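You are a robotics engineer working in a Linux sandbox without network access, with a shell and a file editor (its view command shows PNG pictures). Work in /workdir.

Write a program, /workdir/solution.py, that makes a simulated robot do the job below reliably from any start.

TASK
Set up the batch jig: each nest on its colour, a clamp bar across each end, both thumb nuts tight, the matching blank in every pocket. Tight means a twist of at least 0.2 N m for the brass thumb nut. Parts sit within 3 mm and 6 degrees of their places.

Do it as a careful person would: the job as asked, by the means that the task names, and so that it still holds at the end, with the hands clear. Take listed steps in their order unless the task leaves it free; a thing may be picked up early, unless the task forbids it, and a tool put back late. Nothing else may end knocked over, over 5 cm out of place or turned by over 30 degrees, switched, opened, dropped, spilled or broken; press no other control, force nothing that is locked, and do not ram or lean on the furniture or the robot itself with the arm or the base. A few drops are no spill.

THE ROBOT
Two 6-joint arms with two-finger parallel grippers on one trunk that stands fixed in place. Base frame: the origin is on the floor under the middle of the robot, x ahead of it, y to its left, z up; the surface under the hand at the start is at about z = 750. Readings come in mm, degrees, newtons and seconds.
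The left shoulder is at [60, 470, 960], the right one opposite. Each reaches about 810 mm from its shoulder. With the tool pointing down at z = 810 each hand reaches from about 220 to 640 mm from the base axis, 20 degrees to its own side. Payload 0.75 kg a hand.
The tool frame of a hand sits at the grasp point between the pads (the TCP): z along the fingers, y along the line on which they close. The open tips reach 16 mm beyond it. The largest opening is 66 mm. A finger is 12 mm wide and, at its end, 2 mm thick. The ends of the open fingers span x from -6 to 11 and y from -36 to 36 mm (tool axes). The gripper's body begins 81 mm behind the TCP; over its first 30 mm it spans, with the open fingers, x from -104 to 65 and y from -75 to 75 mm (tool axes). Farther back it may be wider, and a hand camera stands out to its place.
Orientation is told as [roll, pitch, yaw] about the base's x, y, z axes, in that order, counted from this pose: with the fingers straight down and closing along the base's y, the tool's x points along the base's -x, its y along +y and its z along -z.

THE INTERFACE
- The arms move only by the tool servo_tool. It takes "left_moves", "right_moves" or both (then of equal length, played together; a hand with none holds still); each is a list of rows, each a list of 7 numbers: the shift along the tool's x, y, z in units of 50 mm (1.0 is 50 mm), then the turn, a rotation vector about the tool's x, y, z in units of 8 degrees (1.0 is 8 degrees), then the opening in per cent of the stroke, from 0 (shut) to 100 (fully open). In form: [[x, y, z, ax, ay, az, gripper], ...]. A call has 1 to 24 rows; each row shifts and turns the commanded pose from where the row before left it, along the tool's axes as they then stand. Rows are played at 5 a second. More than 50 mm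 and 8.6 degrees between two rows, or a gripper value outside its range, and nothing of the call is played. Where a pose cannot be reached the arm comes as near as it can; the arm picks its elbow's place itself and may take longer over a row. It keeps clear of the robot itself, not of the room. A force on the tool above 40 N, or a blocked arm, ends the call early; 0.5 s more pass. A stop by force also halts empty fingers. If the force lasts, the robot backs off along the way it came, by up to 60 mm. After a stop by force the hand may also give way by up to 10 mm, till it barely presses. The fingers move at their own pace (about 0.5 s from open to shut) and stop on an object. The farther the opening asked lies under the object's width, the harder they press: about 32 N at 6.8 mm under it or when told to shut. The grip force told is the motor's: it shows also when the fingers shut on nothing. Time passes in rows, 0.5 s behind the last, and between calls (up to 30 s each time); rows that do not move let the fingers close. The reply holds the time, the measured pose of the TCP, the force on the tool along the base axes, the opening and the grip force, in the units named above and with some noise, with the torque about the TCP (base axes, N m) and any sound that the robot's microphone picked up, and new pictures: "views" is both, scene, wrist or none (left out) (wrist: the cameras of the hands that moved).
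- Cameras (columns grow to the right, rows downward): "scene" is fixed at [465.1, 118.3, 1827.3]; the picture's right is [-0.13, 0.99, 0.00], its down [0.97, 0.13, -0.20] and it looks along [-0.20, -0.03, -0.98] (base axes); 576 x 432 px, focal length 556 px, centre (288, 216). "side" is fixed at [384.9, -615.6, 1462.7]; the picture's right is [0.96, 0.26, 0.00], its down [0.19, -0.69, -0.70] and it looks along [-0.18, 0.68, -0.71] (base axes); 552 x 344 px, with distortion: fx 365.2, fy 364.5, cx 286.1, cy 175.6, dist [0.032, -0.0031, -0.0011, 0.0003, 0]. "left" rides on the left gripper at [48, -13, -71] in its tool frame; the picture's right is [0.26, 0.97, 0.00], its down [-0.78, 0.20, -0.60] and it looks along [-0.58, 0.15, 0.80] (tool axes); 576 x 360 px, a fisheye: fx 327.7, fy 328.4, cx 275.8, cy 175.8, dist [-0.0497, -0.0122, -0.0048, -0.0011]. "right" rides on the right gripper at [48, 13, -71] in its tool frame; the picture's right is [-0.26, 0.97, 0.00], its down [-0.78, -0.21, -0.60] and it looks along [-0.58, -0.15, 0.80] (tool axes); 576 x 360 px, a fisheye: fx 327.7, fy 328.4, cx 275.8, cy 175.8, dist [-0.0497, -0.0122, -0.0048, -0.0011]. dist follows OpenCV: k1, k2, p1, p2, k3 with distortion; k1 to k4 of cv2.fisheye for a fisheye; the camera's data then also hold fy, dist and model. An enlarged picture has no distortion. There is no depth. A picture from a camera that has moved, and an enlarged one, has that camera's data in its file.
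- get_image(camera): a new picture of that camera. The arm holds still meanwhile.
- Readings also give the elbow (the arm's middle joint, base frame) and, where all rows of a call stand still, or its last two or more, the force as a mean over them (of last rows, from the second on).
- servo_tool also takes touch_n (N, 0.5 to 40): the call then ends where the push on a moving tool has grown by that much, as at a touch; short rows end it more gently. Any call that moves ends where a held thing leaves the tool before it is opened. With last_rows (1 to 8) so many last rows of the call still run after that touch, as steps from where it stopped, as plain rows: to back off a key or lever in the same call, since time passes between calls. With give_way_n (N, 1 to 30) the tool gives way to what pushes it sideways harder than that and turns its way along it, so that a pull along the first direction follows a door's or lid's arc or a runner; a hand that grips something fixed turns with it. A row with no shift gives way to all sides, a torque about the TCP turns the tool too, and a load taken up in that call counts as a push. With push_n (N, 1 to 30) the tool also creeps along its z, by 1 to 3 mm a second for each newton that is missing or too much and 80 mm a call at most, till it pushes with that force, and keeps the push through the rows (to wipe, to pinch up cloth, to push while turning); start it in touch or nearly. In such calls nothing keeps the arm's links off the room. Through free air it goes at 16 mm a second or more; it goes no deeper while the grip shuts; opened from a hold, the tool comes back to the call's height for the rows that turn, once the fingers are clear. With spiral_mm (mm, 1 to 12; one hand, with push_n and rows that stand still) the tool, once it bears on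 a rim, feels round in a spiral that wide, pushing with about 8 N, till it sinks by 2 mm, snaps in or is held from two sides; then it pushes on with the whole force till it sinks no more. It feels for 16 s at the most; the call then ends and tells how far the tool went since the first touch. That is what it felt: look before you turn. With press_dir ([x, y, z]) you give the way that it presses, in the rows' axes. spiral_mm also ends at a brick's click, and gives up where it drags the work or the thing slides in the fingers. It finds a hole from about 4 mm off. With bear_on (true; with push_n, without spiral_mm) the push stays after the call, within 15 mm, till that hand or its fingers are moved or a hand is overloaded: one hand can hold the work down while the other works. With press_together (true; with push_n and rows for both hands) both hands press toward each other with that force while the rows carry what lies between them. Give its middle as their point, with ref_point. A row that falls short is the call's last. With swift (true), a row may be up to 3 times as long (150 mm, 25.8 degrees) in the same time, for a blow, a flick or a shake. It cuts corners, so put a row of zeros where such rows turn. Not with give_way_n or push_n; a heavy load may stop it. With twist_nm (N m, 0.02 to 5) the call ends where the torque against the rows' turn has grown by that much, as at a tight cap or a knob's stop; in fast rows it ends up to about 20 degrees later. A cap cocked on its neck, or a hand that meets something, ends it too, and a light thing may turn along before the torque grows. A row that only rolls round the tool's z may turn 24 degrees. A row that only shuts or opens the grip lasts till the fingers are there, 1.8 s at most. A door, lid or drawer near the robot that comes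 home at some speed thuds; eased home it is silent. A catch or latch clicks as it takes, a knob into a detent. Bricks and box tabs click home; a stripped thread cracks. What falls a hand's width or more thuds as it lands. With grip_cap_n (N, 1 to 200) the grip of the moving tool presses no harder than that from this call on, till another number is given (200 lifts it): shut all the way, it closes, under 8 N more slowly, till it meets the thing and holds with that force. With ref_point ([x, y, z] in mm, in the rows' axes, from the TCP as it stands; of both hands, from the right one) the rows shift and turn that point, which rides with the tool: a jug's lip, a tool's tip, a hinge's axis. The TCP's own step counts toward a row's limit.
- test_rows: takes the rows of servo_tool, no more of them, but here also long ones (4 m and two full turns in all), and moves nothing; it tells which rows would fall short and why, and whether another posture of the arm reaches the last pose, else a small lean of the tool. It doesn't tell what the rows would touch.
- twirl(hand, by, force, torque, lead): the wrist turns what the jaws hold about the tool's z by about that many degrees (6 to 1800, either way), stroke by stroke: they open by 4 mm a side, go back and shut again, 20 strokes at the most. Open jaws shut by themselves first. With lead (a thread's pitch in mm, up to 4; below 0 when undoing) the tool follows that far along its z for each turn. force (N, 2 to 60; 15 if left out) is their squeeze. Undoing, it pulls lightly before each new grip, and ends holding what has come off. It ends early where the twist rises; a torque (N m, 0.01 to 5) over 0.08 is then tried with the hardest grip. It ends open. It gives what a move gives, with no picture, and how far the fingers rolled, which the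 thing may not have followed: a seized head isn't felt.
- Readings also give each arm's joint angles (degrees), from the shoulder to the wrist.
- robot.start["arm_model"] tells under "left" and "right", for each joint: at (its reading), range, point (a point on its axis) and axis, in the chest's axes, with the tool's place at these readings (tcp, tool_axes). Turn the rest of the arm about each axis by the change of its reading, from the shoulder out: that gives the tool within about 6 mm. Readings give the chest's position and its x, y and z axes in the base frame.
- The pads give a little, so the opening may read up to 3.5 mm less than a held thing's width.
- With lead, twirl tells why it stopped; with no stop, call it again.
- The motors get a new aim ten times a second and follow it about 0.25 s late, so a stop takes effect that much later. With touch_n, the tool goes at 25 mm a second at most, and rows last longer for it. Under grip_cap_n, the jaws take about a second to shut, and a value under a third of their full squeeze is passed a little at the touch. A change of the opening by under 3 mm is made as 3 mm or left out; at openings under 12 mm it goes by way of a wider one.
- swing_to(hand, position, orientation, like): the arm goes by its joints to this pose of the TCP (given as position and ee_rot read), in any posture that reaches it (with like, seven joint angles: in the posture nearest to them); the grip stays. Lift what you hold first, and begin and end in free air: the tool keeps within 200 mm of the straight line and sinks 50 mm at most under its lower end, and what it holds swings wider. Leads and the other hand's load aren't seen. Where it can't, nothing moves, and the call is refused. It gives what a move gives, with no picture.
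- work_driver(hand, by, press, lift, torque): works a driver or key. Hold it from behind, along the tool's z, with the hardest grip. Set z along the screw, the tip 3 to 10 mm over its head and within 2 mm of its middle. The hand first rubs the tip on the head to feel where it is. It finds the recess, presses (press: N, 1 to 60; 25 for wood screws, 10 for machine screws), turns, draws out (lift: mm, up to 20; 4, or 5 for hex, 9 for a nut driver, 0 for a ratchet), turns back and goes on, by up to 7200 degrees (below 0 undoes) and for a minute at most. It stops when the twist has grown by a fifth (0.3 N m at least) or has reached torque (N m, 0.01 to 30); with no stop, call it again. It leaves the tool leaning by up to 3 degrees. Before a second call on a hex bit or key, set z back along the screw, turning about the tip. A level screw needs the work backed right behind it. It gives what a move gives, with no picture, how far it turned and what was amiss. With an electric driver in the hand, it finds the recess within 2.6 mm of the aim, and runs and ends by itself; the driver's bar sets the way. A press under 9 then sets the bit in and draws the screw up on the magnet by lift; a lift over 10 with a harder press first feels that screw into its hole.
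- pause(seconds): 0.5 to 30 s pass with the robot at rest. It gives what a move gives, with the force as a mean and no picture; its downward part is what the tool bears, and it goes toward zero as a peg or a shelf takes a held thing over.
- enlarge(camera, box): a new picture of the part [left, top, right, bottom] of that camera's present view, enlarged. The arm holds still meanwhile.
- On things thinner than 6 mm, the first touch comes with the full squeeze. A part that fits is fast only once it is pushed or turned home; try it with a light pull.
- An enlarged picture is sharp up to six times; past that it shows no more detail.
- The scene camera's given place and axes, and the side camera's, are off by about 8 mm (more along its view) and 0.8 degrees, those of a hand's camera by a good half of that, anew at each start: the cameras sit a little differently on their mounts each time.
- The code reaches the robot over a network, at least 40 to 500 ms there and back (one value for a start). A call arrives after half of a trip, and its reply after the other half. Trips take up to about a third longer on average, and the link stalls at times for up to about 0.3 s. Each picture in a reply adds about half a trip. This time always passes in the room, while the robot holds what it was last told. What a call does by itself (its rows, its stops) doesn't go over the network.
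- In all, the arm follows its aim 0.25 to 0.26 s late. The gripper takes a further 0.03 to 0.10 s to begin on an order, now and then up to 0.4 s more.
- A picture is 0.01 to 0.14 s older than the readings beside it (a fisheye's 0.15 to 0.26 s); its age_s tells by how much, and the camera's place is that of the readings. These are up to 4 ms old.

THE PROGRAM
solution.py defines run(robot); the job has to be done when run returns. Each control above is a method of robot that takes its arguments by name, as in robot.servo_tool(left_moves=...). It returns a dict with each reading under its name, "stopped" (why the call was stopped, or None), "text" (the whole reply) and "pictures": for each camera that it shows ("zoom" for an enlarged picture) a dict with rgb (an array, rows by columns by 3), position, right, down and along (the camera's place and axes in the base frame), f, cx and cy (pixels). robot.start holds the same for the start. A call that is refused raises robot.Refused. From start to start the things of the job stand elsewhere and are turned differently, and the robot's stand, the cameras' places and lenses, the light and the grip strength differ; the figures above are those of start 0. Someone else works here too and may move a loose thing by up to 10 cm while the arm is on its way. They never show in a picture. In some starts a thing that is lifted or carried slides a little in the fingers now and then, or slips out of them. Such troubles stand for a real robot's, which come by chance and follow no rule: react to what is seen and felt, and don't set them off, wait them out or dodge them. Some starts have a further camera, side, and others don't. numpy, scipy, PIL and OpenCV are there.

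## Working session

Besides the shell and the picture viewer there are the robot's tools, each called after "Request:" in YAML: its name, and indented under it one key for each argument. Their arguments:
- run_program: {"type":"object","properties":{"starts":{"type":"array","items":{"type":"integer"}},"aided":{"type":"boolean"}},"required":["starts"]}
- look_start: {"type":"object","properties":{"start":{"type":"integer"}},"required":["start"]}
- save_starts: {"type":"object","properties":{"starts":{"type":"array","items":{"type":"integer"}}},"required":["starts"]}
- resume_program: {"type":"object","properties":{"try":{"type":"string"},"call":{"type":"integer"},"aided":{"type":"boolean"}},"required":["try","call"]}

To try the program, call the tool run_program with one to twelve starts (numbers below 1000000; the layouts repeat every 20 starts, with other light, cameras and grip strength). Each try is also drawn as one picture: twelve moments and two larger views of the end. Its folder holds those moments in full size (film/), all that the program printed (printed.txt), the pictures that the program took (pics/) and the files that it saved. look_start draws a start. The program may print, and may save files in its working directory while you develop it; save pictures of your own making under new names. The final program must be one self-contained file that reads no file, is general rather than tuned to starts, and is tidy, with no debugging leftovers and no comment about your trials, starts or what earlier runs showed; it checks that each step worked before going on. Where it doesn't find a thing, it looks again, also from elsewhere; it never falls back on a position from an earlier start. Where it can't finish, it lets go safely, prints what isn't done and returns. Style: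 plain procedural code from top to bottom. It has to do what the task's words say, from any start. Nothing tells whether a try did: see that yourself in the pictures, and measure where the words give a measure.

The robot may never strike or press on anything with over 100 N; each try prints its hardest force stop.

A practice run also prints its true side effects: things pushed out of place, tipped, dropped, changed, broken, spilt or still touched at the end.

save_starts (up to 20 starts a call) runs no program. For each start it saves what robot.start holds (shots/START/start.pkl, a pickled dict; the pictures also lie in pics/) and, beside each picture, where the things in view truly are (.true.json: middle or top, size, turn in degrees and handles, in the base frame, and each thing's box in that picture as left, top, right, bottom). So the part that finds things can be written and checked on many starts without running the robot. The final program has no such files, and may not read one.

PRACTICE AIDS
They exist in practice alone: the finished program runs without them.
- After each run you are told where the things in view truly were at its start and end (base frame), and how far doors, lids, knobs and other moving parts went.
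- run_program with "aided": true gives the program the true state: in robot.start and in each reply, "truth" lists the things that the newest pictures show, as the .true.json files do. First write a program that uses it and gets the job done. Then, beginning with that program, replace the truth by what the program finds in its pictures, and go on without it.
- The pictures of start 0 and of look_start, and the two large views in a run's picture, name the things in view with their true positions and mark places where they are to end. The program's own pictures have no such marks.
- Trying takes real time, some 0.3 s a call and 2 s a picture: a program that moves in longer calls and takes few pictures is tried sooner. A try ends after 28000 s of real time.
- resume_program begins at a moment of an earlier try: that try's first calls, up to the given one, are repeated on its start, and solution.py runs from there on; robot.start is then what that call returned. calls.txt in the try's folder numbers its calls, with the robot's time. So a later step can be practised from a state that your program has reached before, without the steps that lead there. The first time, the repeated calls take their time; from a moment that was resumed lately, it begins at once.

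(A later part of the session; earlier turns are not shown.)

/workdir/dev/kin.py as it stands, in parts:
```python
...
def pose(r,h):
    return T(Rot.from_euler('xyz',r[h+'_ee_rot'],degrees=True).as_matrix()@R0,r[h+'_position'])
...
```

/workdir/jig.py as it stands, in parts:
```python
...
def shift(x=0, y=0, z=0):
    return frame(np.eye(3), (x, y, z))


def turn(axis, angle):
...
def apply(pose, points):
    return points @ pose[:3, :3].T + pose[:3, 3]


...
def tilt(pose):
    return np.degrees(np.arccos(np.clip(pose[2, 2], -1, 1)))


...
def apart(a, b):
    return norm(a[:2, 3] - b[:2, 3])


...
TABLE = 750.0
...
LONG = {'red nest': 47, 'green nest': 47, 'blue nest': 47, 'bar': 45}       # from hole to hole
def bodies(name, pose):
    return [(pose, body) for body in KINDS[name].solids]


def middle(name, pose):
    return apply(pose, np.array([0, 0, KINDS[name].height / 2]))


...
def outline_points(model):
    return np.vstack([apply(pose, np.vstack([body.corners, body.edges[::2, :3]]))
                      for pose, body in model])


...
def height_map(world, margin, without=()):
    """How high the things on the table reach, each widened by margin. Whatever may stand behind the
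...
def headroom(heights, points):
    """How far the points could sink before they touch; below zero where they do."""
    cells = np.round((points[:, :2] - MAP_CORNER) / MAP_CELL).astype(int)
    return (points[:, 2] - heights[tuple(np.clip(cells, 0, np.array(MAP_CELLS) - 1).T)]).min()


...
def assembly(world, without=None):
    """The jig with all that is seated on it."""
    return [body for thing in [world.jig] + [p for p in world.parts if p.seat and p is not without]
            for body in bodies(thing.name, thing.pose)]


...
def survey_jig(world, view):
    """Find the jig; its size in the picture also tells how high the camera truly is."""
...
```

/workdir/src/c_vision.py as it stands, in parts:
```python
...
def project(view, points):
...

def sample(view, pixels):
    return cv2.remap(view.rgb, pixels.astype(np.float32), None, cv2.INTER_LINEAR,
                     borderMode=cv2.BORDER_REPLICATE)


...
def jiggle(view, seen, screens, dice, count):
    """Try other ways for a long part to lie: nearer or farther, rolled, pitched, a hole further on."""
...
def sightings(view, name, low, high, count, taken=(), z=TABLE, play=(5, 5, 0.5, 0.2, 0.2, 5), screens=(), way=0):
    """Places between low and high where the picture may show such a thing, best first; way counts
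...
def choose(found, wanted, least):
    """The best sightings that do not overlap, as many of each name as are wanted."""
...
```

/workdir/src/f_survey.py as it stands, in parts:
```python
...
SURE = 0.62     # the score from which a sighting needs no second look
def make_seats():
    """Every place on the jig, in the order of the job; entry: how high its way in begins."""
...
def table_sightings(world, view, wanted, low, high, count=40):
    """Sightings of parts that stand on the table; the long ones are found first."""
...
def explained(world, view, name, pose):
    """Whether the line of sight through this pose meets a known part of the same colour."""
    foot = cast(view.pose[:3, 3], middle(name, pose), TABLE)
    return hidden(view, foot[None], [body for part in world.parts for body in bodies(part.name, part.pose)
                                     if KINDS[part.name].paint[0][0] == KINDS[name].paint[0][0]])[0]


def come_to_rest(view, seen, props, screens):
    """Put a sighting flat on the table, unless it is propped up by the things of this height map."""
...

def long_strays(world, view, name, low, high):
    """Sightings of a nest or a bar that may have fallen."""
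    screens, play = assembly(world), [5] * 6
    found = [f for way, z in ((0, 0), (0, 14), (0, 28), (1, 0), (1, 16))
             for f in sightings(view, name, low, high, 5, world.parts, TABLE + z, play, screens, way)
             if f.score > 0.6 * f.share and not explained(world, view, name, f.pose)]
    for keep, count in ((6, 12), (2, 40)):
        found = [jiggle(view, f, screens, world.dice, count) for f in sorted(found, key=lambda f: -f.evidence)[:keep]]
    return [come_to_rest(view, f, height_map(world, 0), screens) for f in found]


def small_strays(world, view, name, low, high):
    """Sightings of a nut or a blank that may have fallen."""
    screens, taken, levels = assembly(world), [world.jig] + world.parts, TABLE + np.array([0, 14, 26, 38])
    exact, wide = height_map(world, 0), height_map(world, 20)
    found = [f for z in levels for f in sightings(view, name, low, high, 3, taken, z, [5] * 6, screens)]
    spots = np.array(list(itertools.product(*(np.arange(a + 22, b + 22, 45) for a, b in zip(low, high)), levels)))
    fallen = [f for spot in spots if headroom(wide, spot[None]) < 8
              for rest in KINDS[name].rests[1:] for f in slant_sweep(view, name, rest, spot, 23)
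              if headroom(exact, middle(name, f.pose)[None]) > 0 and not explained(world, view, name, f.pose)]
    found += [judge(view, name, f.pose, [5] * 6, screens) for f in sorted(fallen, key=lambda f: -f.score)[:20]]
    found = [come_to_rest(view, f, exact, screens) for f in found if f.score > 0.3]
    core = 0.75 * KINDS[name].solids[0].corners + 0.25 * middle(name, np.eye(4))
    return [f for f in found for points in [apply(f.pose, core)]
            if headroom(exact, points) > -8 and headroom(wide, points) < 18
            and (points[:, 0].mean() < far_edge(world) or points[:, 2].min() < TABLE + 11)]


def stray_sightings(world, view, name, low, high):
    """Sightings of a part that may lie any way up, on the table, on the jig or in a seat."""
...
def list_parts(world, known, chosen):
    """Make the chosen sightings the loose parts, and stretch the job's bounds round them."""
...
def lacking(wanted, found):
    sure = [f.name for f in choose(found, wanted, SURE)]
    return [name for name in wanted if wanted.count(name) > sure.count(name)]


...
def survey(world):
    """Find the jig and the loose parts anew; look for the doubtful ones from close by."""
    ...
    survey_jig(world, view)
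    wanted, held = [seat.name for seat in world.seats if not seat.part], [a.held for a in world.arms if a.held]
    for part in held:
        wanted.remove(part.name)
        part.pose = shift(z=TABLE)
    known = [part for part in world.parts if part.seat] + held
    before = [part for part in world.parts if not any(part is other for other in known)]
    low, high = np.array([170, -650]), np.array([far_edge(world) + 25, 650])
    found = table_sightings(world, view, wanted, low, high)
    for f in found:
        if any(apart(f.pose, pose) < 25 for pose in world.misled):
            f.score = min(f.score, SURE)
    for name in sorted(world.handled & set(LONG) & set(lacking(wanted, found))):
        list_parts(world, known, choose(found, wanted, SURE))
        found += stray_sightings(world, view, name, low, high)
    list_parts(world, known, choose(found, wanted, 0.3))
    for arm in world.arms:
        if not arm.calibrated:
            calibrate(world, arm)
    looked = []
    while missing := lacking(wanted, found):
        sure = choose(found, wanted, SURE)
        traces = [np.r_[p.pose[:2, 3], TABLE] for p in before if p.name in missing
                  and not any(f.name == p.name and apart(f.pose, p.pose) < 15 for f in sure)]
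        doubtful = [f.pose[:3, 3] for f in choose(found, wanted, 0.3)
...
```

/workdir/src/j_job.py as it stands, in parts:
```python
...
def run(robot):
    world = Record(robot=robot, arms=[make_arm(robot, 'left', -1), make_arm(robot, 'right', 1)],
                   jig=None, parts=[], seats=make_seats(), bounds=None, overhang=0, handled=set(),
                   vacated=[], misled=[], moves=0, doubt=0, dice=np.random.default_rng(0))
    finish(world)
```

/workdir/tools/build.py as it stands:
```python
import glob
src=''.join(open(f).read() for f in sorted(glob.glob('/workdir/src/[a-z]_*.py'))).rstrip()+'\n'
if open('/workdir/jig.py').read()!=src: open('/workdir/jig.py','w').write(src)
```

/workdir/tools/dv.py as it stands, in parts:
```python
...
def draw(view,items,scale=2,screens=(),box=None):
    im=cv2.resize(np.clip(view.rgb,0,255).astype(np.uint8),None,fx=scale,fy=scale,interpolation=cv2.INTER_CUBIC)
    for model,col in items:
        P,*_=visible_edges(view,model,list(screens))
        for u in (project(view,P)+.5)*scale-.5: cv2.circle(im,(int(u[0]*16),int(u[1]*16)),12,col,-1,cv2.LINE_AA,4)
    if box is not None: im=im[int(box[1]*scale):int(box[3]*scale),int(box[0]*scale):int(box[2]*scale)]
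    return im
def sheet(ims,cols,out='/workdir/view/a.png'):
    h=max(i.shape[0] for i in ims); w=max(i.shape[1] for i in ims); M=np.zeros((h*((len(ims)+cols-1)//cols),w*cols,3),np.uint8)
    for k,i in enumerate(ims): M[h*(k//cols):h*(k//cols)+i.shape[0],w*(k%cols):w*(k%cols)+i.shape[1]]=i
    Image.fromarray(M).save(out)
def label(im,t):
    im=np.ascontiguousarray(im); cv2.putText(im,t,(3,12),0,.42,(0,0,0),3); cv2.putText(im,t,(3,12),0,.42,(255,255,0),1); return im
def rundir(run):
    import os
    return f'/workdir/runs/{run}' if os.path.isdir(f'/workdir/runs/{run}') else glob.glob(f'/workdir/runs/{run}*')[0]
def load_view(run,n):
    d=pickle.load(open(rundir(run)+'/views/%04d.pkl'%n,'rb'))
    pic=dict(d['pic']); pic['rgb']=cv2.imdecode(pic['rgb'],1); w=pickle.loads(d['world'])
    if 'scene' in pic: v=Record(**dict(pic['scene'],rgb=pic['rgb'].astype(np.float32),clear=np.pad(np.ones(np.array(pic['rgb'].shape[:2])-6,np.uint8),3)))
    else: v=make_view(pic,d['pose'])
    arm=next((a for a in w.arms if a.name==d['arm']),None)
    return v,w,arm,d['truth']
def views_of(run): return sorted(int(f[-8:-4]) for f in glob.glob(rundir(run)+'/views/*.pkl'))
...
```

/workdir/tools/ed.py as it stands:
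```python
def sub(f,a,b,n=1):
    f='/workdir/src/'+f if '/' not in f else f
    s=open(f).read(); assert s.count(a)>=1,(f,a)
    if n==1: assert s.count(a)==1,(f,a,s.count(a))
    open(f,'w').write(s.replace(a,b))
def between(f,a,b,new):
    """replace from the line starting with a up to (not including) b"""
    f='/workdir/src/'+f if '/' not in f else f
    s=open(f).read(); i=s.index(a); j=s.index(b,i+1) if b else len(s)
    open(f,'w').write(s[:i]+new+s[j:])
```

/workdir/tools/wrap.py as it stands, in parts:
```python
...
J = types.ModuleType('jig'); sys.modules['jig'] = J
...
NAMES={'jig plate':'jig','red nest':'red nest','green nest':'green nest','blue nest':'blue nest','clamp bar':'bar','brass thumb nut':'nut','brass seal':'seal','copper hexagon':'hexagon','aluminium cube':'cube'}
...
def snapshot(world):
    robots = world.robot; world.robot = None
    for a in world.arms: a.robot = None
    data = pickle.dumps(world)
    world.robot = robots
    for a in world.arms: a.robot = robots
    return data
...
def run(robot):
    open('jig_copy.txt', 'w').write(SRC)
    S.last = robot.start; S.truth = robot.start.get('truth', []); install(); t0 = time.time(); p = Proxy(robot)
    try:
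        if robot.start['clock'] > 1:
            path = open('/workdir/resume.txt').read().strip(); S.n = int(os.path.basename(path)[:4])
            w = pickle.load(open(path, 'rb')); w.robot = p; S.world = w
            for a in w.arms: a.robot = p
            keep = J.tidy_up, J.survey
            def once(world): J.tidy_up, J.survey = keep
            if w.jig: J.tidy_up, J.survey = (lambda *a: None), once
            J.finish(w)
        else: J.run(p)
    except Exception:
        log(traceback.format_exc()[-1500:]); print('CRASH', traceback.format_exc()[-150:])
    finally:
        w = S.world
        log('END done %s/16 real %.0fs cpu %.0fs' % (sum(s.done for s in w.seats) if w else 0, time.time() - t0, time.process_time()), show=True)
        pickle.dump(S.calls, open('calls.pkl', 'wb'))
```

Request:
run_program:
  starts: [2,5,7,12,13,19]
  aided: true

```text
start 2: the program ran to its end; ended at 841 s after 582 calls; force stops 0; side effects: none; picture: runs/040_start2/film.png
truly, at the start (base frame, mm): jig plate middle [490.0, 190.0, 771.0], turned -90.0 degrees; red nest middle [472.0, 430.0, 755.0], turned 7.0 degrees; brass seal middle [356.0, 162.0, 762.0], turned -42.0 degrees; brass seal middle [415.0, -126.0, 762.0], turned -73.0 degrees; brass seal middle [485.0, -41.0, 762.0], turned 176.0 degrees; blue nest middle [468.0, 509.0, 755.0], turned -6.0 degrees; aluminium cube middle [429.0, -42.0, 762.0], turned 129.0 degrees; aluminium cube middle [480.0, -251.0, 762.0], turned 135.0 degrees; aluminium cube middle [363.0, 211.0, 762.0], turned -178.0 degrees; green nest middle [458.0, 349.0, 755.0], turned 2.0 degrees; copper hexagon middle [531.0, -43.0, 762.0], turned 94.0 degrees; copper hexagon middle [500.0, 14.0, 762.0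], turned 37.0 degrees; copper hexagon middle [526.0, -277.0, 762.0], turned 96.0 degrees; clamp bar middle [519.0, -119.0, 755.0], turned -2.0 degrees; clamp bar middle [472.0, -182.0, 755.0], turned -8.0 degrees; brass thumb nut middle [380.0, 67.0, 760.0], turned -103.0 degrees
truly, at the end (base frame, mm): jig plate middle [490.0, 190.0, 771.0], turned -90.0 degrees; red nest middle [445.0, 190.0, 769.0], turned -90.0 degrees; brass seal middle [356.0, 162.0, 762.0], turned -42.0 degrees; brass seal middle [415.0, -126.0, 762.0], turned -73.0 degrees; brass seal middle [485.0, -41.0, 762.0], turned 176.0 degrees; blue nest middle [490.0, 190.0, 769.0], turned -90.0 degrees; aluminium cube middle [429.0, -42.0, 762.0], turned 129.0 degrees; aluminium cube middle [480.0, -251.0, 762.0], turned 135.0 degrees; aluminium cube middle [363.0, 211.0, 762.0], turned -178.0 degrees; green nest middle [535.0, 190.0, 769.0], turned -90.0 degrees; copper hexagon middle [531.0, -43.0, 762.0], turned 94.0 degrees; copper hexagon middle [500.0, 14.0, 762.0], turned 37.0 degrees; copper hexagon middle [526.0, -277.0, 762.0], turned 96.0 degrees; clamp bar middle [490.0, 274.0, 779.0], turned 180.0 degrees; clamp bar middle [490.0, 106.0, 779.0], turned 180.0 degrees; brass thumb nut middle [380.0, 67.0, 760.0], turned -103.0 degrees
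 582  841.1 END done 16/16 real 1017s cpu 157s

start 5: the program ran to its end; ended at 1193 s after 730 calls; force stops 0; side effects: none; picture: runs/040_start5/film.png
truly, at the start (base frame, mm): jig plate middle [540.0, 40.0, 771.0], turned -90.0 degrees; red nest middle [528.0, 290.0, 755.0], turned 1.0 degrees; brass seal middle [546.0, -190.0, 762.0], turned 145.0 degrees; brass seal middle [415.0, 142.0, 762.0], turned -108.0 degrees; brass seal middle [467.0, -175.0, 762.0], turned 37.0 degrees; blue nest middle [502.0, 377.0, 755.0], turned 176.0 degrees; aluminium cube middle [415.0, -17.0, 762.0], turned -13.0 degrees; aluminium cube middle [439.0, -274.0, 762.0], turned -36.0 degrees; aluminium cube middle [413.0, 57.0, 762.0], turned -11.0 degrees; green nest middle [511.0, 209.0, 755.0], turned -1.0 degrees; copper hexagon middle [583.0, -486.0, 762.0], turned 24.0 degrees; copper hexagon middle [399.0, -95.0, 762.0], turned 166.0 degrees; copper hexagon middle [494.0, -246.0, 762.0], turned -3.0 degrees; clamp bar middle [526.0, -332.0, 755.0], turned -5.0 degrees; clamp bar middle [465.0, -388.0, 755.0], turned -179.0 degrees; brass thumb nut middle [414.0, -174.0, 760.0], turned -156.0 degrees
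truly, at the end (base frame, mm): jig plate middle [540.0, 40.0, 771.0], turned -90.0 degrees; red nest middle [495.0, 40.0, 769.0], turned -90.0 degrees; brass seal middle [546.0, -190.0, 762.0], turned 145.0 degrees; brass seal middle [415.0, 142.0, 762.0], turned -108.0 degrees; brass seal middle [467.0, -175.0, 762.0], turned 37.0 degrees; blue nest middle [540.0, 41.0, 769.0], turned -90.0 degrees; aluminium cube middle [457.0, -111.0, 762.0], turned 45.0 degrees; aluminium cube middle [439.0, -274.0, 762.0], turned -36.0 degrees; aluminium cube middle [410.0, 187.0, 762.0], turned -45.0 degrees; green nest middle [585.0, 40.0, 769.0], turned 90.0 degrees; copper hexagon middle [583.0, -486.0, 762.0], turned 24.0 degrees; copper hexagon middle [410.0, -221.0, 762.0], turned 91.0 degrees; copper hexagon middle [494.0, -246.0, 762.0], turned -3.0 degrees; clamp bar middle [540.0, -44.0, 779.0], turned -180.0 degrees; clamp bar middle [490.0, 105.0, 779.0], turned 146.0 degrees; brass thumb nut middle [414.0, -174.0, 760.0], turned -156.0 degrees
 730 1193.0 END done 4/16 real 1329s cpu 262s

start 7: the program ran to its end; ended at 854 s after 597 calls; force stops 0; side effects: none; picture: runs/040_start7/film.png
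truly, at the start (base frame, mm): jig plate middle [440.0, 40.0, 771.0], turned -90.0 degrees; red nest middle [419.0, 315.0, 755.0], turned 4.0 degrees; brass seal middle [391.0, -125.0, 762.0], turned 21.0 degrees; brass seal middle [513.0, -435.0, 762.0], turned -25.0 degrees; brass seal middle [452.0, -219.0, 762.0], turned -88.0 degrees; blue nest middle [387.0, 390.0, 755.0], turned 5.0 degrees; aluminium cube middle [421.0, -405.0, 762.0], turned -172.0 degrees; aluminium cube middle [309.0, -355.0, 762.0], turned 6.0 degrees; aluminium cube middle [377.0, -213.0, 762.0], turned 43.0 degrees; green nest middle [423.0, 217.0, 755.0], turned 1.0 degrees; copper hexagon middle [314.0, -164.0, 762.0], turned -22.0 degrees; copper hexagon middle [327.0, -63.0, 762.0], turned -151.0 degrees; copper hexagon middle [367.0, -408.0, 762.0], turned 76.0 degrees; clamp bar middle [461.0, -286.0, 755.0], turned -9.0 degrees; clamp bar middle [460.0, -349.0, 755.0], turned 18.0 degrees; brass thumb nut middle [314.0, -258.0, 760.0], turned -172.0 degrees
truly, at the end (base frame, mm): jig plate middle [440.0, 40.0, 771.0], turned -90.0 degrees; red nest middle [395.0, 40.0, 769.0], turned -90.0 degrees; brass seal middle [391.0, -127.0, 762.0], turned 20.0 degrees; brass seal middle [513.0, -435.0, 762.0], turned -25.0 degrees; brass seal middle [452.0, -219.0, 762.0], turned -88.0 degrees; blue nest middle [440.0, 40.0, 769.0], turned -90.0 degrees; aluminium cube middle [421.0, -405.0, 762.0], turned -172.0 degrees; aluminium cube middle [309.0, -355.0, 762.0], turned 6.0 degrees; aluminium cube middle [377.0, -213.0, 762.0], turned 43.0 degrees; green nest middle [485.0, 40.0, 769.0], turned -90.0 degrees; copper hexagon middle [314.0, -164.0, 762.0], turned -22.0 degrees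; copper hexagon middle [327.0, -63.0, 762.0], turned -151.0 degrees; copper hexagon middle [367.0, -408.0, 762.0], turned 76.0 degrees; clamp bar middle [440.0, 124.0, 779.0], turned 0.0 degrees; clamp bar middle [440.0, -44.0, 779.0], turned -180.0 degrees; brass thumb nut middle [314.0, -258.0, 760.0], turned -172.0 degrees
 597  854.2 END done 16/16 real 1030s cpu 162s

start 12: the program ran to its end; ended at 1110 s after 805 calls; force stops 0; side effects: none; picture: runs/040_start12/film.png
truly, at the start (base frame, mm): jig plate middle [313.0, 148.0, 771.0], turned -88.0 degrees; red nest middle [320.0, 375.0, 755.0], turned -2.0 degrees; brass seal middle [206.0, -155.0, 762.0], turned -154.0 degrees; brass seal middle [392.0, -138.0, 762.0], turned -176.0 degrees; brass seal middle [227.0, -257.0, 762.0], turned 129.0 degrees; blue nest middle [320.0, 447.0, 755.0], turned 4.0 degrees; aluminium cube middle [391.0, -22.0, 762.0], turned -9.0 degrees; aluminium cube middle [345.0, -36.0, 762.0], turned 109.0 degrees; aluminium cube middle [224.0, -50.0, 762.0], turned -29.0 degrees; green nest middle [320.0, 312.0, 755.0], turned 0.0 degrees; copper hexagon middle [299.0, -76.0, 762.0], turned -84.0 degrees; copper hexagon middle [292.0, -7.0, 762.0], turned -66.0 degrees; copper hexagon middle [378.0, -87.0, 762.0], turned 149.0 degrees; clamp bar middle [358.0, -184.0, 755.0], turned 3.0 degrees; clamp bar middle [355.0, -249.0, 755.0], turned 150.0 degrees; brass thumb nut middle [293.0, -127.0, 760.0], turned 175.0 degrees
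truly, at the end (base frame, mm): jig plate middle [313.0, 148.0, 771.0], turned -88.0 degrees; red nest middle [268.0, 146.0, 769.0], turned -88.0 degrees; brass seal middle [325.0, -266.0, 762.0], turned -110.0 degrees; brass seal middle [392.0, -138.0, 762.0], turned -176.0 degrees; brass seal middle [227.0, -257.0, 762.0], turned 129.0 degrees; blue nest middle [313.0, 148.0, 769.0], turned 92.0 degrees; aluminium cube middle [253.0, 288.0, 762.0], turned 90.0 degrees; aluminium cube middle [279.0, -261.0, 762.0], turned 45.0 degrees; aluminium cube middle [374.0, -180.0, 762.0], turned -89.0 degrees; green nest middle [358.0, 149.0, 769.0], turned -88.0 degrees; copper hexagon middle [374.0, -252.0, 762.0], turned 1.0 degrees; copper hexagon middle [266.0, -202.0, 762.0], turned -149.0 degrees; copper hexagon middle [399.0, -288.0, 762.0], turned -119.0 degrees; clamp bar middle [303.0, 218.0, 783.0], turned 6.0 degrees; clamp bar middle [316.0, 64.0, 779.0], turned 2.0 degrees; brass thumb nut middle [314.0, -193.0, 760.0], turned -173.0 degrees
 805 1110.3 END done 4/16 real 1405s cpu 354s

start 13: the program ran to its end; ended at 772 s after 628 calls; force stops 0; side effects: none; picture: runs/040_start13/film.png
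truly, at the start (base frame, mm): jig plate middle [440.0, 90.0, 771.0], turned -90.0 degrees; red nest middle [405.0, 323.0, 755.0], turned 0.0 degrees; brass seal middle [318.0, 192.0, 762.0], turned 24.0 degrees; brass seal middle [329.0, -121.0, 762.0], turned 106.0 degrees; brass seal middle [310.0, 20.0, 762.0], turned 130.0 degrees; blue nest middle [426.0, 408.0, 755.0], turned -8.0 degrees; aluminium cube middle [324.0, -222.0, 762.0], turned 94.0 degrees; aluminium cube middle [495.0, -112.0, 762.0], turned -103.0 degrees; aluminium cube middle [507.0, -352.0, 762.0], turned 45.0 degrees; green nest middle [442.0, 251.0, 755.0], turned 2.0 degrees; copper hexagon middle [389.0, -104.0, 762.0], turned -128.0 degrees; copper hexagon middle [321.0, -35.0, 762.0], turned -159.0 degrees; copper hexagon middle [388.0, -165.0, 762.0], turned 125.0 degrees; clamp bar middle [457.0, -242.0, 755.0], turned 3.0 degrees; clamp bar middle [378.0, -387.0, 755.0], turned -82.0 degrees; brass thumb nut middle [482.0, -189.0, 760.0], turned 84.0 degrees
truly, at the end (base frame, mm): jig plate middle [440.0, 90.0, 771.0], turned -90.0 degrees; red nest middle [395.0, 90.0, 769.0], turned -90.0 degrees; brass seal middle [317.0, 193.0, 762.0], turned 23.0 degrees; brass seal middle [329.0, -121.0, 762.0], turned 106.0 degrees; brass seal middle [310.0, 20.0, 762.0], turned 130.0 degrees; blue nest middle [440.0, 90.0, 769.0], turned -90.0 degrees; aluminium cube middle [324.0, -222.0, 762.0], turned 94.0 degrees; aluminium cube middle [495.0, -113.0, 762.0], turned -104.0 degrees; aluminium cube middle [507.0, -352.0, 762.0], turned 45.0 degrees; green nest middle [485.0, 90.0, 769.0], turned 90.0 degrees; copper hexagon middle [386.0, -106.0, 762.0], turned -122.0 degrees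; copper hexagon middle [321.0, -35.0, 762.0], turned -159.0 degrees; copper hexagon middle [388.0, -165.0, 762.0], turned 125.0 degrees; clamp bar middle [440.0, 174.0, 779.0], turned -179.0 degrees; clamp bar middle [440.0, 6.0, 779.0], turned 0.0 degrees; brass thumb nut middle [482.0, -189.0, 760.0], turned 84.0 degrees
 628  772.2 END done 16/16 real 1029s cpu 192s

start 19: the program ran to its end; ended at 824 s after 598 calls; force stops 0; side effects: none; picture: runs/040_start19/film.png
truly, at the start (base frame, mm): jig plate middle [490.0, -10.0, 771.0], turned -90.0 degrees; red nest middle [442.0, 235.0, 755.0], turned 4.0 degrees; brass seal middle [362.0, -44.0, 762.0], turned -93.0 degrees; brass seal middle [403.0, -365.0, 762.0], turned -108.0 degrees; brass seal middle [499.0, -528.0, 762.0], turned 42.0 degrees; blue nest middle [458.0, 321.0, 755.0], turned 6.0 degrees; aluminium cube middle [347.0, 72.0, 762.0], turned 130.0 degrees; aluminium cube middle [427.0, -199.0, 762.0], turned -32.0 degrees; aluminium cube middle [364.0, -218.0, 762.0], turned 3.0 degrees; green nest middle [462.0, 163.0, 755.0], turned -1.0 degrees; copper hexagon middle [367.0, -438.0, 762.0], turned 172.0 degrees; copper hexagon middle [449.0, -272.0, 762.0], turned -14.0 degrees; copper hexagon middle [541.0, -196.0, 762.0], turned 100.0 degrees; clamp bar middle [510.0, -347.0, 755.0], turned -5.0 degrees; clamp bar middle [512.0, -390.0, 755.0], turned -4.0 degrees; brass thumb nut middle [375.0, -148.0, 760.0], turned -62.0 degrees
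truly, at the end (base frame, mm): jig plate middle [490.0, -10.0, 771.0], turned -90.0 degrees; red nest middle [445.0, -10.0, 769.0], turned -90.0 degrees; brass seal middle [362.0, -44.0, 762.0], turned -93.0 degrees; brass seal middle [403.0, -365.0, 762.0], turned -108.0 degrees; brass seal middle [499.0, -528.0, 762.0], turned 42.0 degrees; blue nest middle [490.0, -10.0, 769.0], turned 90.0 degrees; aluminium cube middle [347.0, 72.0, 762.0], turned 130.0 degrees; aluminium cube middle [427.0, -199.0, 762.0], turned -32.0 degrees; aluminium cube middle [364.0, -218.0, 762.0], turned 3.0 degrees; green nest middle [535.0, -10.0, 769.0], turned 90.0 degrees; copper hexagon middle [367.0, -438.0, 762.0], turned 172.0 degrees; copper hexagon middle [449.0, -272.0, 762.0], turned -14.0 degrees; copper hexagon middle [541.0, -196.0, 762.0], turned 100.0 degrees; clamp bar middle [490.0, 74.0, 779.0], turned 0.0 degrees; clamp bar middle [490.0, -94.0, 779.0], turned 0.0 degrees; brass thumb nut middle [375.0, -148.0, 760.0], turned -62.0 degrees
 598  823.4 END done 16/16 real 1029s cpu 182s
```

```bash
cd /workdir; cp dev/jig_037.py solution.py; for s in 5 12; do echo == $s; grep -E "DROPPED|PRINT|plan ->|locate ->|pick ->|TROUBLE|STOPPED" runs/040_start$s/log.txt | cut -c1-170 | tail -32; done
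```

```text
== 5
 485  736.5 plan -> bar SEAT [84.  0.] cost 2.12 | ('right', 'sides', -16, -22) q [  48.   61.   42.  -16.   66. -130.] 
 489  754.4   locate -> True [ 528.9 -324.5  751. ] h-5.6 t0.8 true [526.0, -332.0] z750.0 yaw -5.0 tilt 0 
 497  764.4 pick -> True gap 17.5 (12 calls 0.3s)
 530  805.9 plan -> cube STAGE [ 460.8 -105.1  750. ] h45.0 t0.0 cost 0.03 | ('right', 'sides', 0, 0) q [43. 51. 65. -3. 65. -4.] (0 calls 3.5s)
 534  816.5   locate -> True [418.3  -8.9 750.8] h-13.2 t0.4 true [415.0, -17.0] z750.0 yaw -13.0 tilt 0 
 541  825.3 pick -> True gap 22.8 (11 calls 0.2s)
 549  836.1 plan -> cube STAGE [412.8 194.9 750. ] h-45.0 t0.0 cost 0.01 | ('left', 'sides', 0, 0) q [39. 35. 95. -1. 49. -4.] (0 calls 3.4s)
 556  850.0   locate -> True [415.3  64.7 749.8] h-11.1 t0.3 true [413.0, 57.0] z750.0 yaw -11.0 tilt 0 
 565  861.3 pick -> True gap 22.8 (16 calls 0.2s)
 574  873.0 plan -> bar STAGE [400.8  38.9 750. ] h90.0 t0.0 cost 3.64 | ('right', 'sides', 16, -22) q [ 53.  53.  63.   9.  52. -47.] (0 calls 2.5s)
 581  885.6   locate -> True [ 564.3 -132.9  750.9] h-31.8 t0.3 true [561.0, -141.0] z750.0 yaw -32.0 tilt 0 
 589  895.5 pick -> True gap 17.5 (15 calls 0.3s)
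 600  911.5 plan -> bar SEAT [-84.   0.] cost 0.76 | ('left', 'sides', 8, 0) q [38. 55. 52. -6. 65. 41.] 
 607  922.0   locate -> True [399.6  39.  749.5] h-89.4 t0.3 true [397.0, 31.0] z750.0 yaw 91.0 tilt 0 
 614  930.8 pick -> True gap 17.3 (14 calls 0.3s)
 618  938.4   DROPPED bar [-62.9 -49.8  80.8] h56.1 t0.4
 618  938.4   TROUBLE in insert : DROP
 618  938.4 PRINT Looking again: DROP
 635  948.9   TROUBLE in plan : no bar can be found and brought to its place
 635  948.9 PRINT Looking again: no bar can be found and brought to its place
 649  982.9   TROUBLE in plan : no bar can be found and brought to its place
 649  982.9 PRINT Looking again: no bar can be found and brought to its place
 667 1039.2   TROUBLE in plan : no bar can be found and brought to its place
 667 1039.2 PRINT Looking again: no bar can be found and brought to its place
 682 1054.9 plan -> hexagon STAGE [ 412.8 -213.1  750. ] h90.0 t0.0 cost 0.21 | ('right', 'sides', 0, 0) q [ 37.  33. 100.  -3.  48. -55.] (0 calls 12.1s)
 686 1093.6   locate -> True [400.9 -86.8 750.6] h164.9 t0.5 true [399.0, -95.0] z750.0 yaw 166.0 tilt 0 
 693 1102.5 pick -> True gap 24.3 (11 calls 0.2s)
 702 1114.7   TROUBLE in plan : no bar can be found and brought to its place
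 702 1114.7 PRINT Looking again: no bar can be found and brought to its place
 727 1172.6   TROUBLE in plan : no bar can be found and brought to its place
 727 1172.6 PRINT Looking again: no bar can be found and brought to its place
 730 1193.0 PRINT Not done: bar, nut, nut, seal, seal, seal, hexagon, hexagon, hexagon, cube, cube, cube
== 12
 571  733.7   TROUBLE in plan : no bar can be found and brought to its place
 571  733.7 PRINT Looking again: no bar can be found and brought to its place
 599  790.6 plan -> hexagon STAGE [ 269.7 -199.4  750. ] h90.0 t0.0 cost 0.28 | ('right', 'sides', -8, 0) q [ 56.  24. 117.  -8.  45. -31.] (0 calls 4.8s)
 604  807.2   locate -> True [296.1  -3.  749.7] h173.8 t0.5 true [292.0, -8.0] z750.0 yaw -65.0 tilt 0 
 614  815.8 pick -> True gap 24.4 (15 calls 0.2s)
 623  825.5 plan -> cube STAGE [ 377.7 -175.4  750. ] h90.0 t0.0 cost 0.25 | ('right', 'sides', 8, 0) q [ 41.  30. 106.   8.  39. -59.] (0 calls 5.0s)
 627  833.9   locate -> True [227.9 -45.3 749.5] h150.6 t0.2 true [224.0, -50.0] z750.0 yaw -29.0 tilt 0 
 632  838.3 pick -> True gap 22.8 (9 calls 0.1s)
 642  848.0 plan -> cube STAGE [257.7 292.6 750. ] h-90.0 t0.0 cost 0.45 | ('left', 'sides', -8, 0) q [ 49.  16. 133. -11.  38. -34.] (0 calls 8.2s)
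 649  864.6   locate -> True [393.8 -17.6 749.2] h171.7 t0.5 true [391.0, -22.0] z750.0 yaw -9.0 tilt 0 
 654  869.0 pick -> True gap 22.8 (12 calls 0.1s)
 668  883.3 plan -> hexagon STAGE [ 377.7 -247.4  750. ] h-30.0 t0.0 cost 0.51 | ('right', 'sides', 0, 0) q [ 35.  26. 113.  -2.  41.  63.] (0 calls 8.1s)
 675  899.9     TROUBLE in locate : the hexagon is not where it was
 675  899.9 PRINT Looking again: the hexagon is not where it was
 706  953.9 plan -> hexagon STAGE [ 377.7 -247.4  750. ] h60.0 t0.0 cost 0.80 | ('right', 'sides', 0, 0) q [ 36.  27. 112.  -2.  41. -26.] (0 calls 9.4s)
 711  974.5   locate -> True [303.  -71.7 751.1] h-25.5 t0.4 true [299.0, -76.0] z750.0 yaw -84.0 tilt 0 
 716  979.0 pick -> True gap 24.4 (10 calls 0.2s)
 726  989.5 plan -> cube STAGE [ 281.7 -259.4  750. ] h-45.0 t0.0 cost 0.95 | ('right', 'sides', 8, 0) q [ 49.  17. 132. -17.  33. 105.] (0 calls 9.1s)
 730 1002.0   locate -> True [340.4 -71.8 750.4] h22.5 t0.7 true [336.0, -77.0] z750.0 yaw 113.0 tilt 0 
 737 1008.1 pick -> True gap 22.8 (11 calls 0.2s)
 745 1016.6 plan -> nut STAGE [ 317.7 -187.4  750. ] h-30.0 t0.0 cost 0.19 | ('right', 'sides', 0, 0) q [ 49.  26. 114.  -2.  40.  76.] (0 calls 9.8s)
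 749 1029.4   locate -> True [ 297.6 -123.1  750.5] h-42.2 t0.2 true [293.0, -127.0] z750.0 yaw 175.0 tilt 0 
 754 1034.0 pick -> True gap 24.8 (9 calls 0.3s)
 763 1041.8 plan -> seal STAGE [ 329.7 -259.4  750. ] h45.0 t0.0 cost 1.10 | ('right', 'sides', -16, 0) q [ 40.  29. 109.  -4.  57.  -6.] (0 calls 9.9s)
 767 1055.0   locate -> True [ 209.8 -151.3  750.5] h1.0 t0.2 true [206.0, -155.0] z750.0 yaw -154.0 tilt 0 
 772 1059.5 pick -> True gap 26.2 (9 calls 0.1s)
 780 1067.2 plan -> hexagon STAGE [ 401.7 -283.4  750. ] h120.0 t0.0 cost 0.42 | ('right', 'sides', 0, 0) q [ 30.  26. 113.  -2.  41. -93.] (0 calls 9.4s)
 784 1079.8   locate -> True [381.9 -82.2 751.5] h29.2 t0.2 true [378.0, -87.0] z750.0 yaw 149.0 tilt 0 
 791 1085.9 pick -> True gap 24.2 (11 calls 0.2s)
 800 1095.9   TROUBLE in plan : no bar can be found and brought to its place
 800 1095.9 PRINT Looking again: no bar can be found and brought to its place
 805 1110.3 PRINT Not done: bar, nut, nut, seal, seal, seal, hexagon, hexagon, hexagon, cube, cube, cube
```

```bash
cd /workdir; for s in 2 7 13 19; do echo == $s; grep -E "PRINT|'web'.*q \[.*\]$|faces|STOPPED" runs/040_start$s/log.txt | grep -v "DROP\|plan ->" | cut -c1-150; done; for s in 5 12; do grep -E "PRINT" runs/040_start$s/log.txt | grep -v DROP | head -4| cut -c1-150; done
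```

```text
== 2
 270  384.2 pick blue nest [484.2 233.3 772.4] h100.8 t34.7 ('left', 'web', 0, -23.5) cant q [  27.   55.   56.   15.   87. -147.]
 563  818.0 PRINT Looking again: ENOUGH
 582  841.1 PRINT The jig is set up.
== 7
 102  144.3 pick green nest [448.6 100.6 781.6] h48.7 t105.1 ('left', 'faces', -8, 0) cant q [43. 54. 53. -2. 78. 93.]
 106  175.3 pick green nest [448.4 100.  780.1] h-129.7 t48.2 ('left', 'web', -16, 23.5) cant q [ 48.  36.  93. -10.  28.  13.]
 117  193.2 PRINT Looking again: the fingers missed the green nest
 136  205.5 pick green nest [447.3  90.2 778.9] h-106.9 t37.1 ('left', 'web', -8, 23.5) cant q [ 51.  41.  82. -20.  41.  45.]
 461  686.3 PRINT Looking again: the fingers missed the bar
 577  830.4 PRINT Looking again: ENOUGH
 597  854.2 PRINT The jig is set up.
== 13
 108  148.6 pick green nest [499.3 100.2 778.5] h-70.9 t8.3 ('left', 'web', 0, -23.5) q [39. 56. 49. -2. 82. 59.]
 234  335.0 pick green nest [488.9  86.6 756.6] h-89.4 t69.3 ('left', 'faces', 8, 0) cant q [ 36.  59.  46.  14.  80. -55.]
 238  341.1 pick green nest [495.3  82.3 761.2] h-90.0 t79.6 ('left', 'faces', 0, 0) cant q [ 41.  58.  48.   1.  77. -48.]
 247  354.2 PRINT Looking again: the fingers missed the green nest
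 276  384.9 pick green nest [412.4 222.  750. ] h179.4 t0.0 ('left', 'web', 0, -23.5) q [ 32.  35.  98.   2.  48. -59.]
 603  748.6 PRINT Looking again: ENOUGH
 628  772.2 PRINT The jig is set up.
== 19
 427  564.5 pick bar [552.5 -43.9 811.8] h89.3 t94.8 ('right', 'faces', 23, -22) cant q [ 33.  59.  39.  19.  66. -62.]
 431  590.5 PRINT Looking again: the bar is not where it was
 445  601.6 pick bar [550.2 -59.3 787. ] h89.2 t94.4 ('right', 'faces', 23, -22) cant q [ 31.  57.  48.  21.  59. -66.]
 449  626.6 pick bar [548.    3.8 773.2] h89.9 t82.4 ('left', 'faces', -23, -22) cant q [ 41.  60.  47.   3.  47. 129.]
 454  639.8 pick bar [429.2 145.1 758.9] h-166.0 t90.1 ('left', 'faces', 8, 0) q [  39.   44.   78.    6.   61. -127.]
 508  713.2 PRINT Looking again: no bar can be found and brought to its place
 536  752.5         STOPPED servo_tool stopped in row 6 (right hand): the held thing left the tool; the commanded pose is now the measured one
 536  752.5 PRINT Looking again: the right arm was stopped in row 6 (right hand): the held thing left the tool; the commanded pose is now the measured
 581  802.1 PRINT Looking again: ENOUGH
 598  823.4 PRINT The jig is set up.
 635  948.9 PRINT Looking again: no bar can be found and brought to its place
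 649  982.9 PRINT Looking again: no bar can be found and brought to its place
 667 1039.2 PRINT Looking again: no bar can be found and brought to its place
 702 1114.7 PRINT Looking again: no bar can be found and brought to its place
 403  497.0 PRINT Looking again: the bar is not where it was
 539  668.5 PRINT Looking again: no bar can be found and brought to its place
 555  701.5 PRINT Looking again: no bar can be found and brought to its place
 571  733.7 PRINT Looking again: no bar can be found and brought to its place
```

```bash
cd /workdir/tools; cat > an96.py <<'E'
from dv import *
ims=[]
for run,n0 in (('040_start5',635),('040_start12',571),('040_start13',234),('040_start19',427),('040_start19',508),('040_start7',461)):
    n=max(k for k in views_of(run) if k<=n0 and pickle.load(open(rundir(run)+'/views/%04d.pkl'%k,'rb'))['arm'] is None)
    v,w,arm,truth=load_view(run,n); ck=max(int(f[-8:-4]) for f in glob.glob(rundir(run)+'/ck/*.pkl') if int(f[-8:-4])<=n0)
    w2=pickle.load(open(rundir(run)+'/ck/%04d.pkl'%ck,'rb')); survey_jig(w,v)
    u=project(v,w.jig.pose[None,:3,3])[0]; r=250
    im=np.pad(draw(v,[(bodies(p.name,p.pose),(255,255,0)) for p in w2.parts if not p.seat and p.name in LONG],1),((r,r),(r,r),(0,0)))[int(u[1]):int(u[1])+2*r,int(u[0]):int(u[0])+2*r][40:-40]
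    ims.append(label(im,'%s %d'%(run,n)))
    print(run,n,ck,[(p.name,p.pose[:3,3].round(),round(tilt(p.pose))) for p in w2.parts if p.astray],[(t['name'],t['centre'],t['tilt']) for t in truth if t['name']=='clamp bar'])
sheet(ims,3)
E
python an96.py
```

```text
040_start5 635 635 [('bar', array([ 167., -235.,  757.]), 18)] [('clamp bar', [540.0, -44.0, 779.0], 0), ('clamp bar', [490.0, 105.0, 779.0], 0)]
040_start12 567 571 [('bar', array([ 99., 448., 750.]), 52)] [('clamp bar', [303.0, 218.0, 783.0], 90), ('clamp bar', [316.0, 64.0, 779.0], 0)]
040_start13 162 234 [('green nest', array([489.,  87., 757.]), 69)] [('clamp bar', [457.0, -242.0, 755.0], 0), ('clamp bar', [378.0, -387.0, 755.0], 0)]
040_start19 427 427 [('bar', array([553., -44., 812.]), 95)] [('clamp bar', [434.0, 145.0, 759.0], 90), ('clamp bar', [512.0, -390.0, 755.0], 0)]
040_start19 445 508 [('bar', array([555.,  16., 771.]), 80)] [('clamp bar', [434.0, 145.0, 759.0], 90), ('clamp bar', [512.0, -390.0, 755.0], 0)]
040_start7 425 447 [] [('clamp bar', [431.0, 80.0, 779.0], 180), ('clamp bar', [460.0, -349.0, 755.0], 0)]
```

View /workdir/view/a.png

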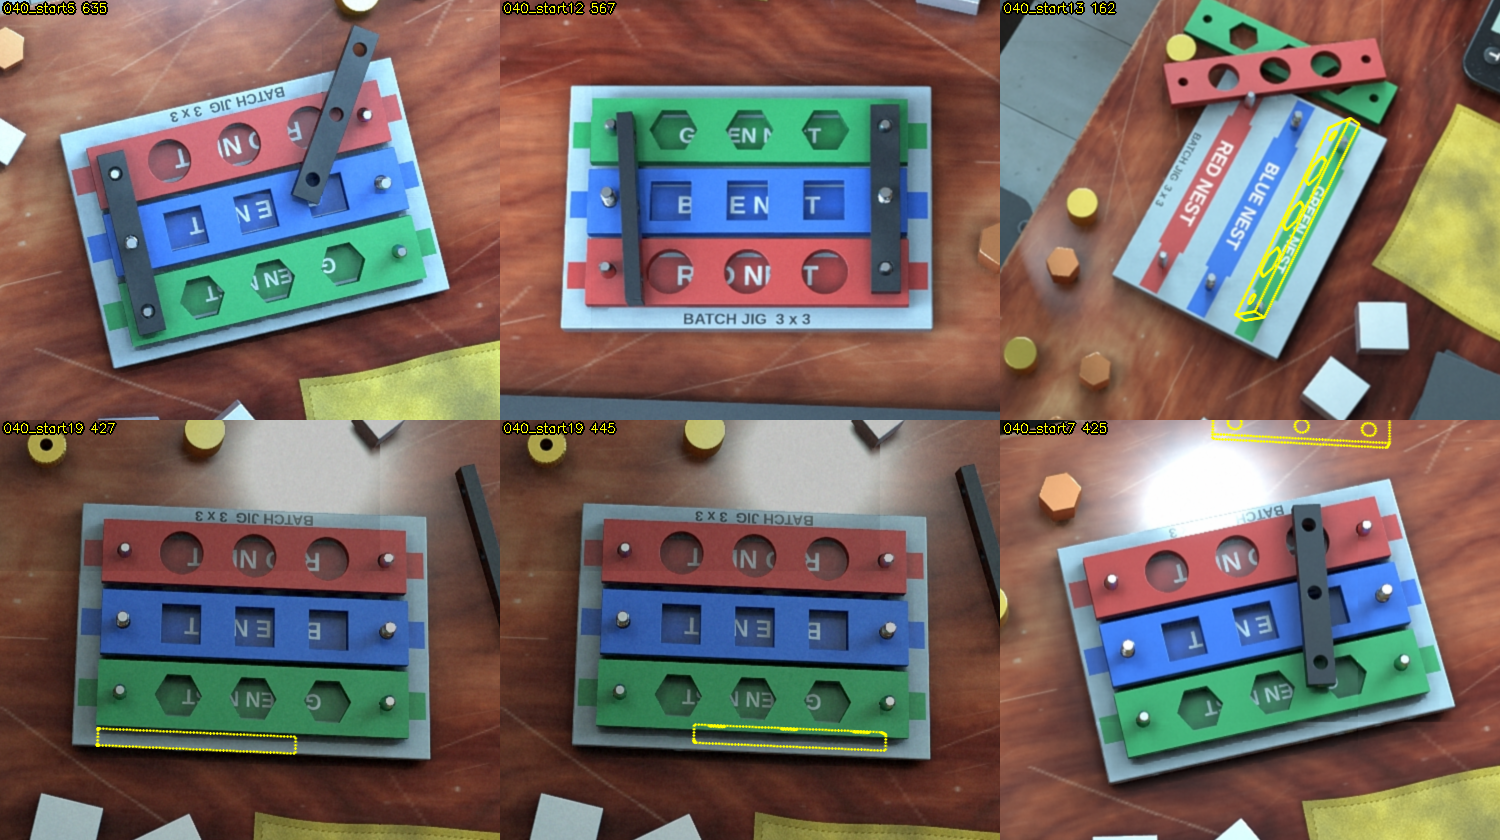

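```bash
cd /workdir/tools; python - <<'E'
from ed import *
sub('c_vision.py','''def sample(view, pixels):''','''def changes(view, earlier):
    """The view without the pixels that look as they did in an earlier one."""
    differs = norm(cv2.blur(view.rgb - earlier.rgb, (5, 5)), axis=2) > 22
    return Record(**dict(vars(view), clear=view.clear & cv2.dilate(np.uint8(differs), np.ones((11, 11), np.uint8))))


def sample(view, pixels):''')
between('f_survey.py','def long_strays(','def small_strays','''def long_strays(world, view, name, low, high):
    """The likeliest sighting, if any, of a nest or a bar that may have fallen."""
    screens, exact, wide = assembly(world), height_map(world, 0), height_map(world, 10)
    found = [f for way, z in ((0, 0), (0, 14), (0, 28), (1, 0), (1, 14), (1, 26))
             for f in sightings(view, name, low, high, 5, world.parts, TABLE + z, [5] * 6, screens, way)]
    for keep, count in ((8, 12), (3, 40), (1, 20)):
        found = [f for f in found if f.score > 0.6 * f.share and not explained(world, view, name, f.pose)
                 and headroom(exact, middle(name, f.pose)[None]) > -25
                 and headroom(wide, outline_points(bodies(name, f.pose))) < 15]
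        found = [jiggle(view, f, screens, world.dice, count) for f in sorted(found, key=lambda f: -f.evidence)[:keep]]
    return [come_to_rest(view, f, exact, screens) for f in found]


''')
between('f_survey.py','    found = table_sightings(world, view, wanted, low, high)\n','    list_parts(world, known, choose(found, wanted, 0.3))','''    found = table_sightings(world, view, wanted, low, high)
    world.first_view = world.first_view or view
    for name in sorted(world.handled & set(LONG) & set(lacking(wanted, found))):
        list_parts(world, known, choose(found, wanted, SURE))
        found += stray_sightings(world, changes(view, world.first_view), name, low, high)
    for f in found:
        if any(apart(f.pose, pose) < 25 for pose in world.misled):
            f.score = min(f.score, SURE)
''')
sub('j_job.py',"jig=None, parts=[], seats=make_seats(), bounds=None, overhang=0, handled=set(),\n                   vacated=[],","jig=None, parts=[], seats=make_seats(), first_view=None, bounds=None, overhang=0,\n                   handled=set(), vacated=[],")
sub('/workdir/tools/wrap.py',"    data = pickle.dumps(world)\n","    first = getattr(world, 'first_view', None); world.first_view = None\n    data = pickle.dumps(world); world.first_view = first\n")
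sub('/workdir/tools/wrap.py',"            for a in w.arms: a.robot = p\n","""            for a in w.arms: a.robot = p
            d = pickle.load(open(sorted(__import__('glob').glob(os.path.dirname(path) + '/../views/*.pkl'))[0], 'rb'))
            w.first_view = types.SimpleNamespace(rgb=cv2.imdecode(d['pic']['rgb'], 1).astype(np.float32))
""")
E
cat > an97.py <<'E'
"""collect scene views with stray long parts (039, 040, 037 419) and run the scene part of the survey"""
from dv import *
import os
if not os.path.exists('/workdir/view/strays_long2.pkl'):
  C=[];seen=set()
  for run in sorted(glob.glob('/workdir/runs/039_*')+glob.glob('/workdir/runs/040_*')):
    run=run.split('/')[-1]
    for n in views_of(run):
        d=pickle.load(open(rundir(run)+'/views/%04d.pkl'%n,'rb'))
        if d['arm'] is not None: continue
        jig=next((t for t in d['truth'] if t['name']=='jig plate'),None); L=[]
        for t in d['truth']:
            name=NAMES.get(t['name'])
            if name in LONG:
                z=t['centre'][2]; rel=apply(inv(shift(*jig['centre'][:2],0)@turn('z',jig['yaw'])),np.array(t['centre'],float))
                seated=(abs(z-769)<2 and abs(rel[0])<3) or (abs(z-779)<2 and abs(abs(rel[0])-84)<3 and abs(rel[1])<3)
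                if z>757 and not seated: L.append((name,t))
        key=(run,L[0][0],tuple(np.round(np.array(L[0][1]['centre'])/4))) if L else None
        if len(L)==1 and key not in seen: seen.add(key); C.append((run,n,*L[0]))
  pickle.dump(C,open('/workdir/view/strays_long2.pkl','wb')); print(len(C)); sys.exit()
C=pickle.load(open('/workdir/view/strays_long2.pkl','rb'))
class Stop(Exception): pass
def stop(*a): raise Stop
J.park_arms=lambda *a,**k:None; J.look_closer=stop
for k,(run,n,name,t) in list(enumerate(C))[int(sys.argv[1])::2]:
    if len(sys.argv)>2 and str(k) not in sys.argv[2:]: continue
    v,w,arm,truth=load_view(run,n); w.first_view=load_view(run,views_of(run)[0])[0]; J.scene_view=lambda r:v; t0=time.time(); note_=''
    try: J.survey(w)
    except Stop: note_='CLOSER'
    tj=next(x for x in truth if x['name']=='jig plate'); off=w.jig.pose[:2,3]-tj['centre'][:2]; c=np.r_[t['centre'][:2]+off,t['centre'][2]]
    p=min((p for p in w.parts if p.name==name),key=lambda p:norm(middle(name,p.pose)-c),default=None); tt=min(t['tilt'],180-t['tilt'])
    e=middle(name,p.pose)-c if p else np.full(3,999); bad=norm(e[:2])>4 or abs(e[2])>8 or abs(min(tilt(p.pose),180-tilt(p.pose))-tt)>9
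    if bad or note_: print(k,run,n,name,'true t%d'%tt,'| t%.0f'%tilt(p.pose) if p else '',e.round(),note_,[(q.name,q.pose[:3,3].round()) for q in w.parts if q.astray and q is not p],'%.0fs'%(time.time()-t0),flush=True)
E
python an97.py; (time python an97.py 0) > /tmp/a.txt 2>&1 & (time python an97.py 1) > /tmp/b.txt 2>&1; wait; cat /tmp/a.txt /tmp/b.txt
```

```text
48
Still running in the background as job /tmp/bash_jobs.1000/4f8cea0f249e (pid 15065).
```

```bash
cat /tmp/a.txt /tmp/b.txt
```

```text
2 039_start13 106 green nest true t9 | t8 [-0. -1.  3.] CLOSER [] 26s
4 039_start13 237 red nest true t0 | t1 [ 0. -1.  1.] CLOSER [] 30s
6 039_start13 480 red nest true t0 | t0 [-1. 47.  0.] CLOSER [] 10s
8 039_start13 1421 red nest true t0 | t0 [ 4. 37.  0.] CLOSER [] 7s
10 039_start19 125 green nest true t90  [999 999 999] CLOSER [] 30s
12 039_start19 475 green nest true t90  [999 999 999] CLOSER [] 30s
18 039_start7 102 green nest true t46 | t75 [ 8. -5. -3.]  [] 29s
20 039_start7 806 green nest true t22 | t0 [ 2.  2. -8.]  [] 11s
26 040_start12 531 bar true t90 | t0 [  13. -154.   -4.] CLOSER [] 14s
28 040_start13 162 red nest true t4 | t4 [ 0.  1. -2.] CLOSER [] 45s
34 040_start19 427 bar true t90 | t78 [ 129. -194.   29.]  [] 20s
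38 040_start2 386 bar true t0 | t41 [107. 102. -12.]  [] 21s
40 040_start5 165 green nest true t44 | t33 [-6. -1. -3.] CLOSER [] 30s
42 040_start5 635 bar true t0 | t4 [ 0. -2.  8.]  [] 22s
44 040_start7 136 green nest true t37  [999 999 999] CLOSER [] 27s

real	9m54.877s
user	8m15.768s
sys	0m6.409s
3 039_start13 172 green nest true t11 | t11 [ 1. -1.  2.] CLOSER [] 28s
5 039_start13 301 red nest true t14 | t12 [ 1. -1.  3.] CLOSER [] 29s
7 039_start13 1384 red nest true t4 | t0 [ 3. 37. -5.] CLOSER [] 7s
11 039_start19 353 green nest true t90  [999 999 999] CLOSER [] 28s
13 039_start19 1609 green nest true t90  [999 999 999] CLOSER [] 26s
19 039_start7 750 green nest true t0  [999 999 999] CLOSER [] 25s
25 040_start12 417 bar true t90 | t0 [ 95. -35.  -4.] CLOSER [] 16s
27 040_start13 104 green nest true t9 | t9 [-0.  2. -5.] CLOSER [] 27s
29 040_start13 360 blue nest true t12 | t13 [ 0. -0. -2.] CLOSER [] 26s

real	10m9.983s
user	8m41.946s
sys	0m7.437s
```

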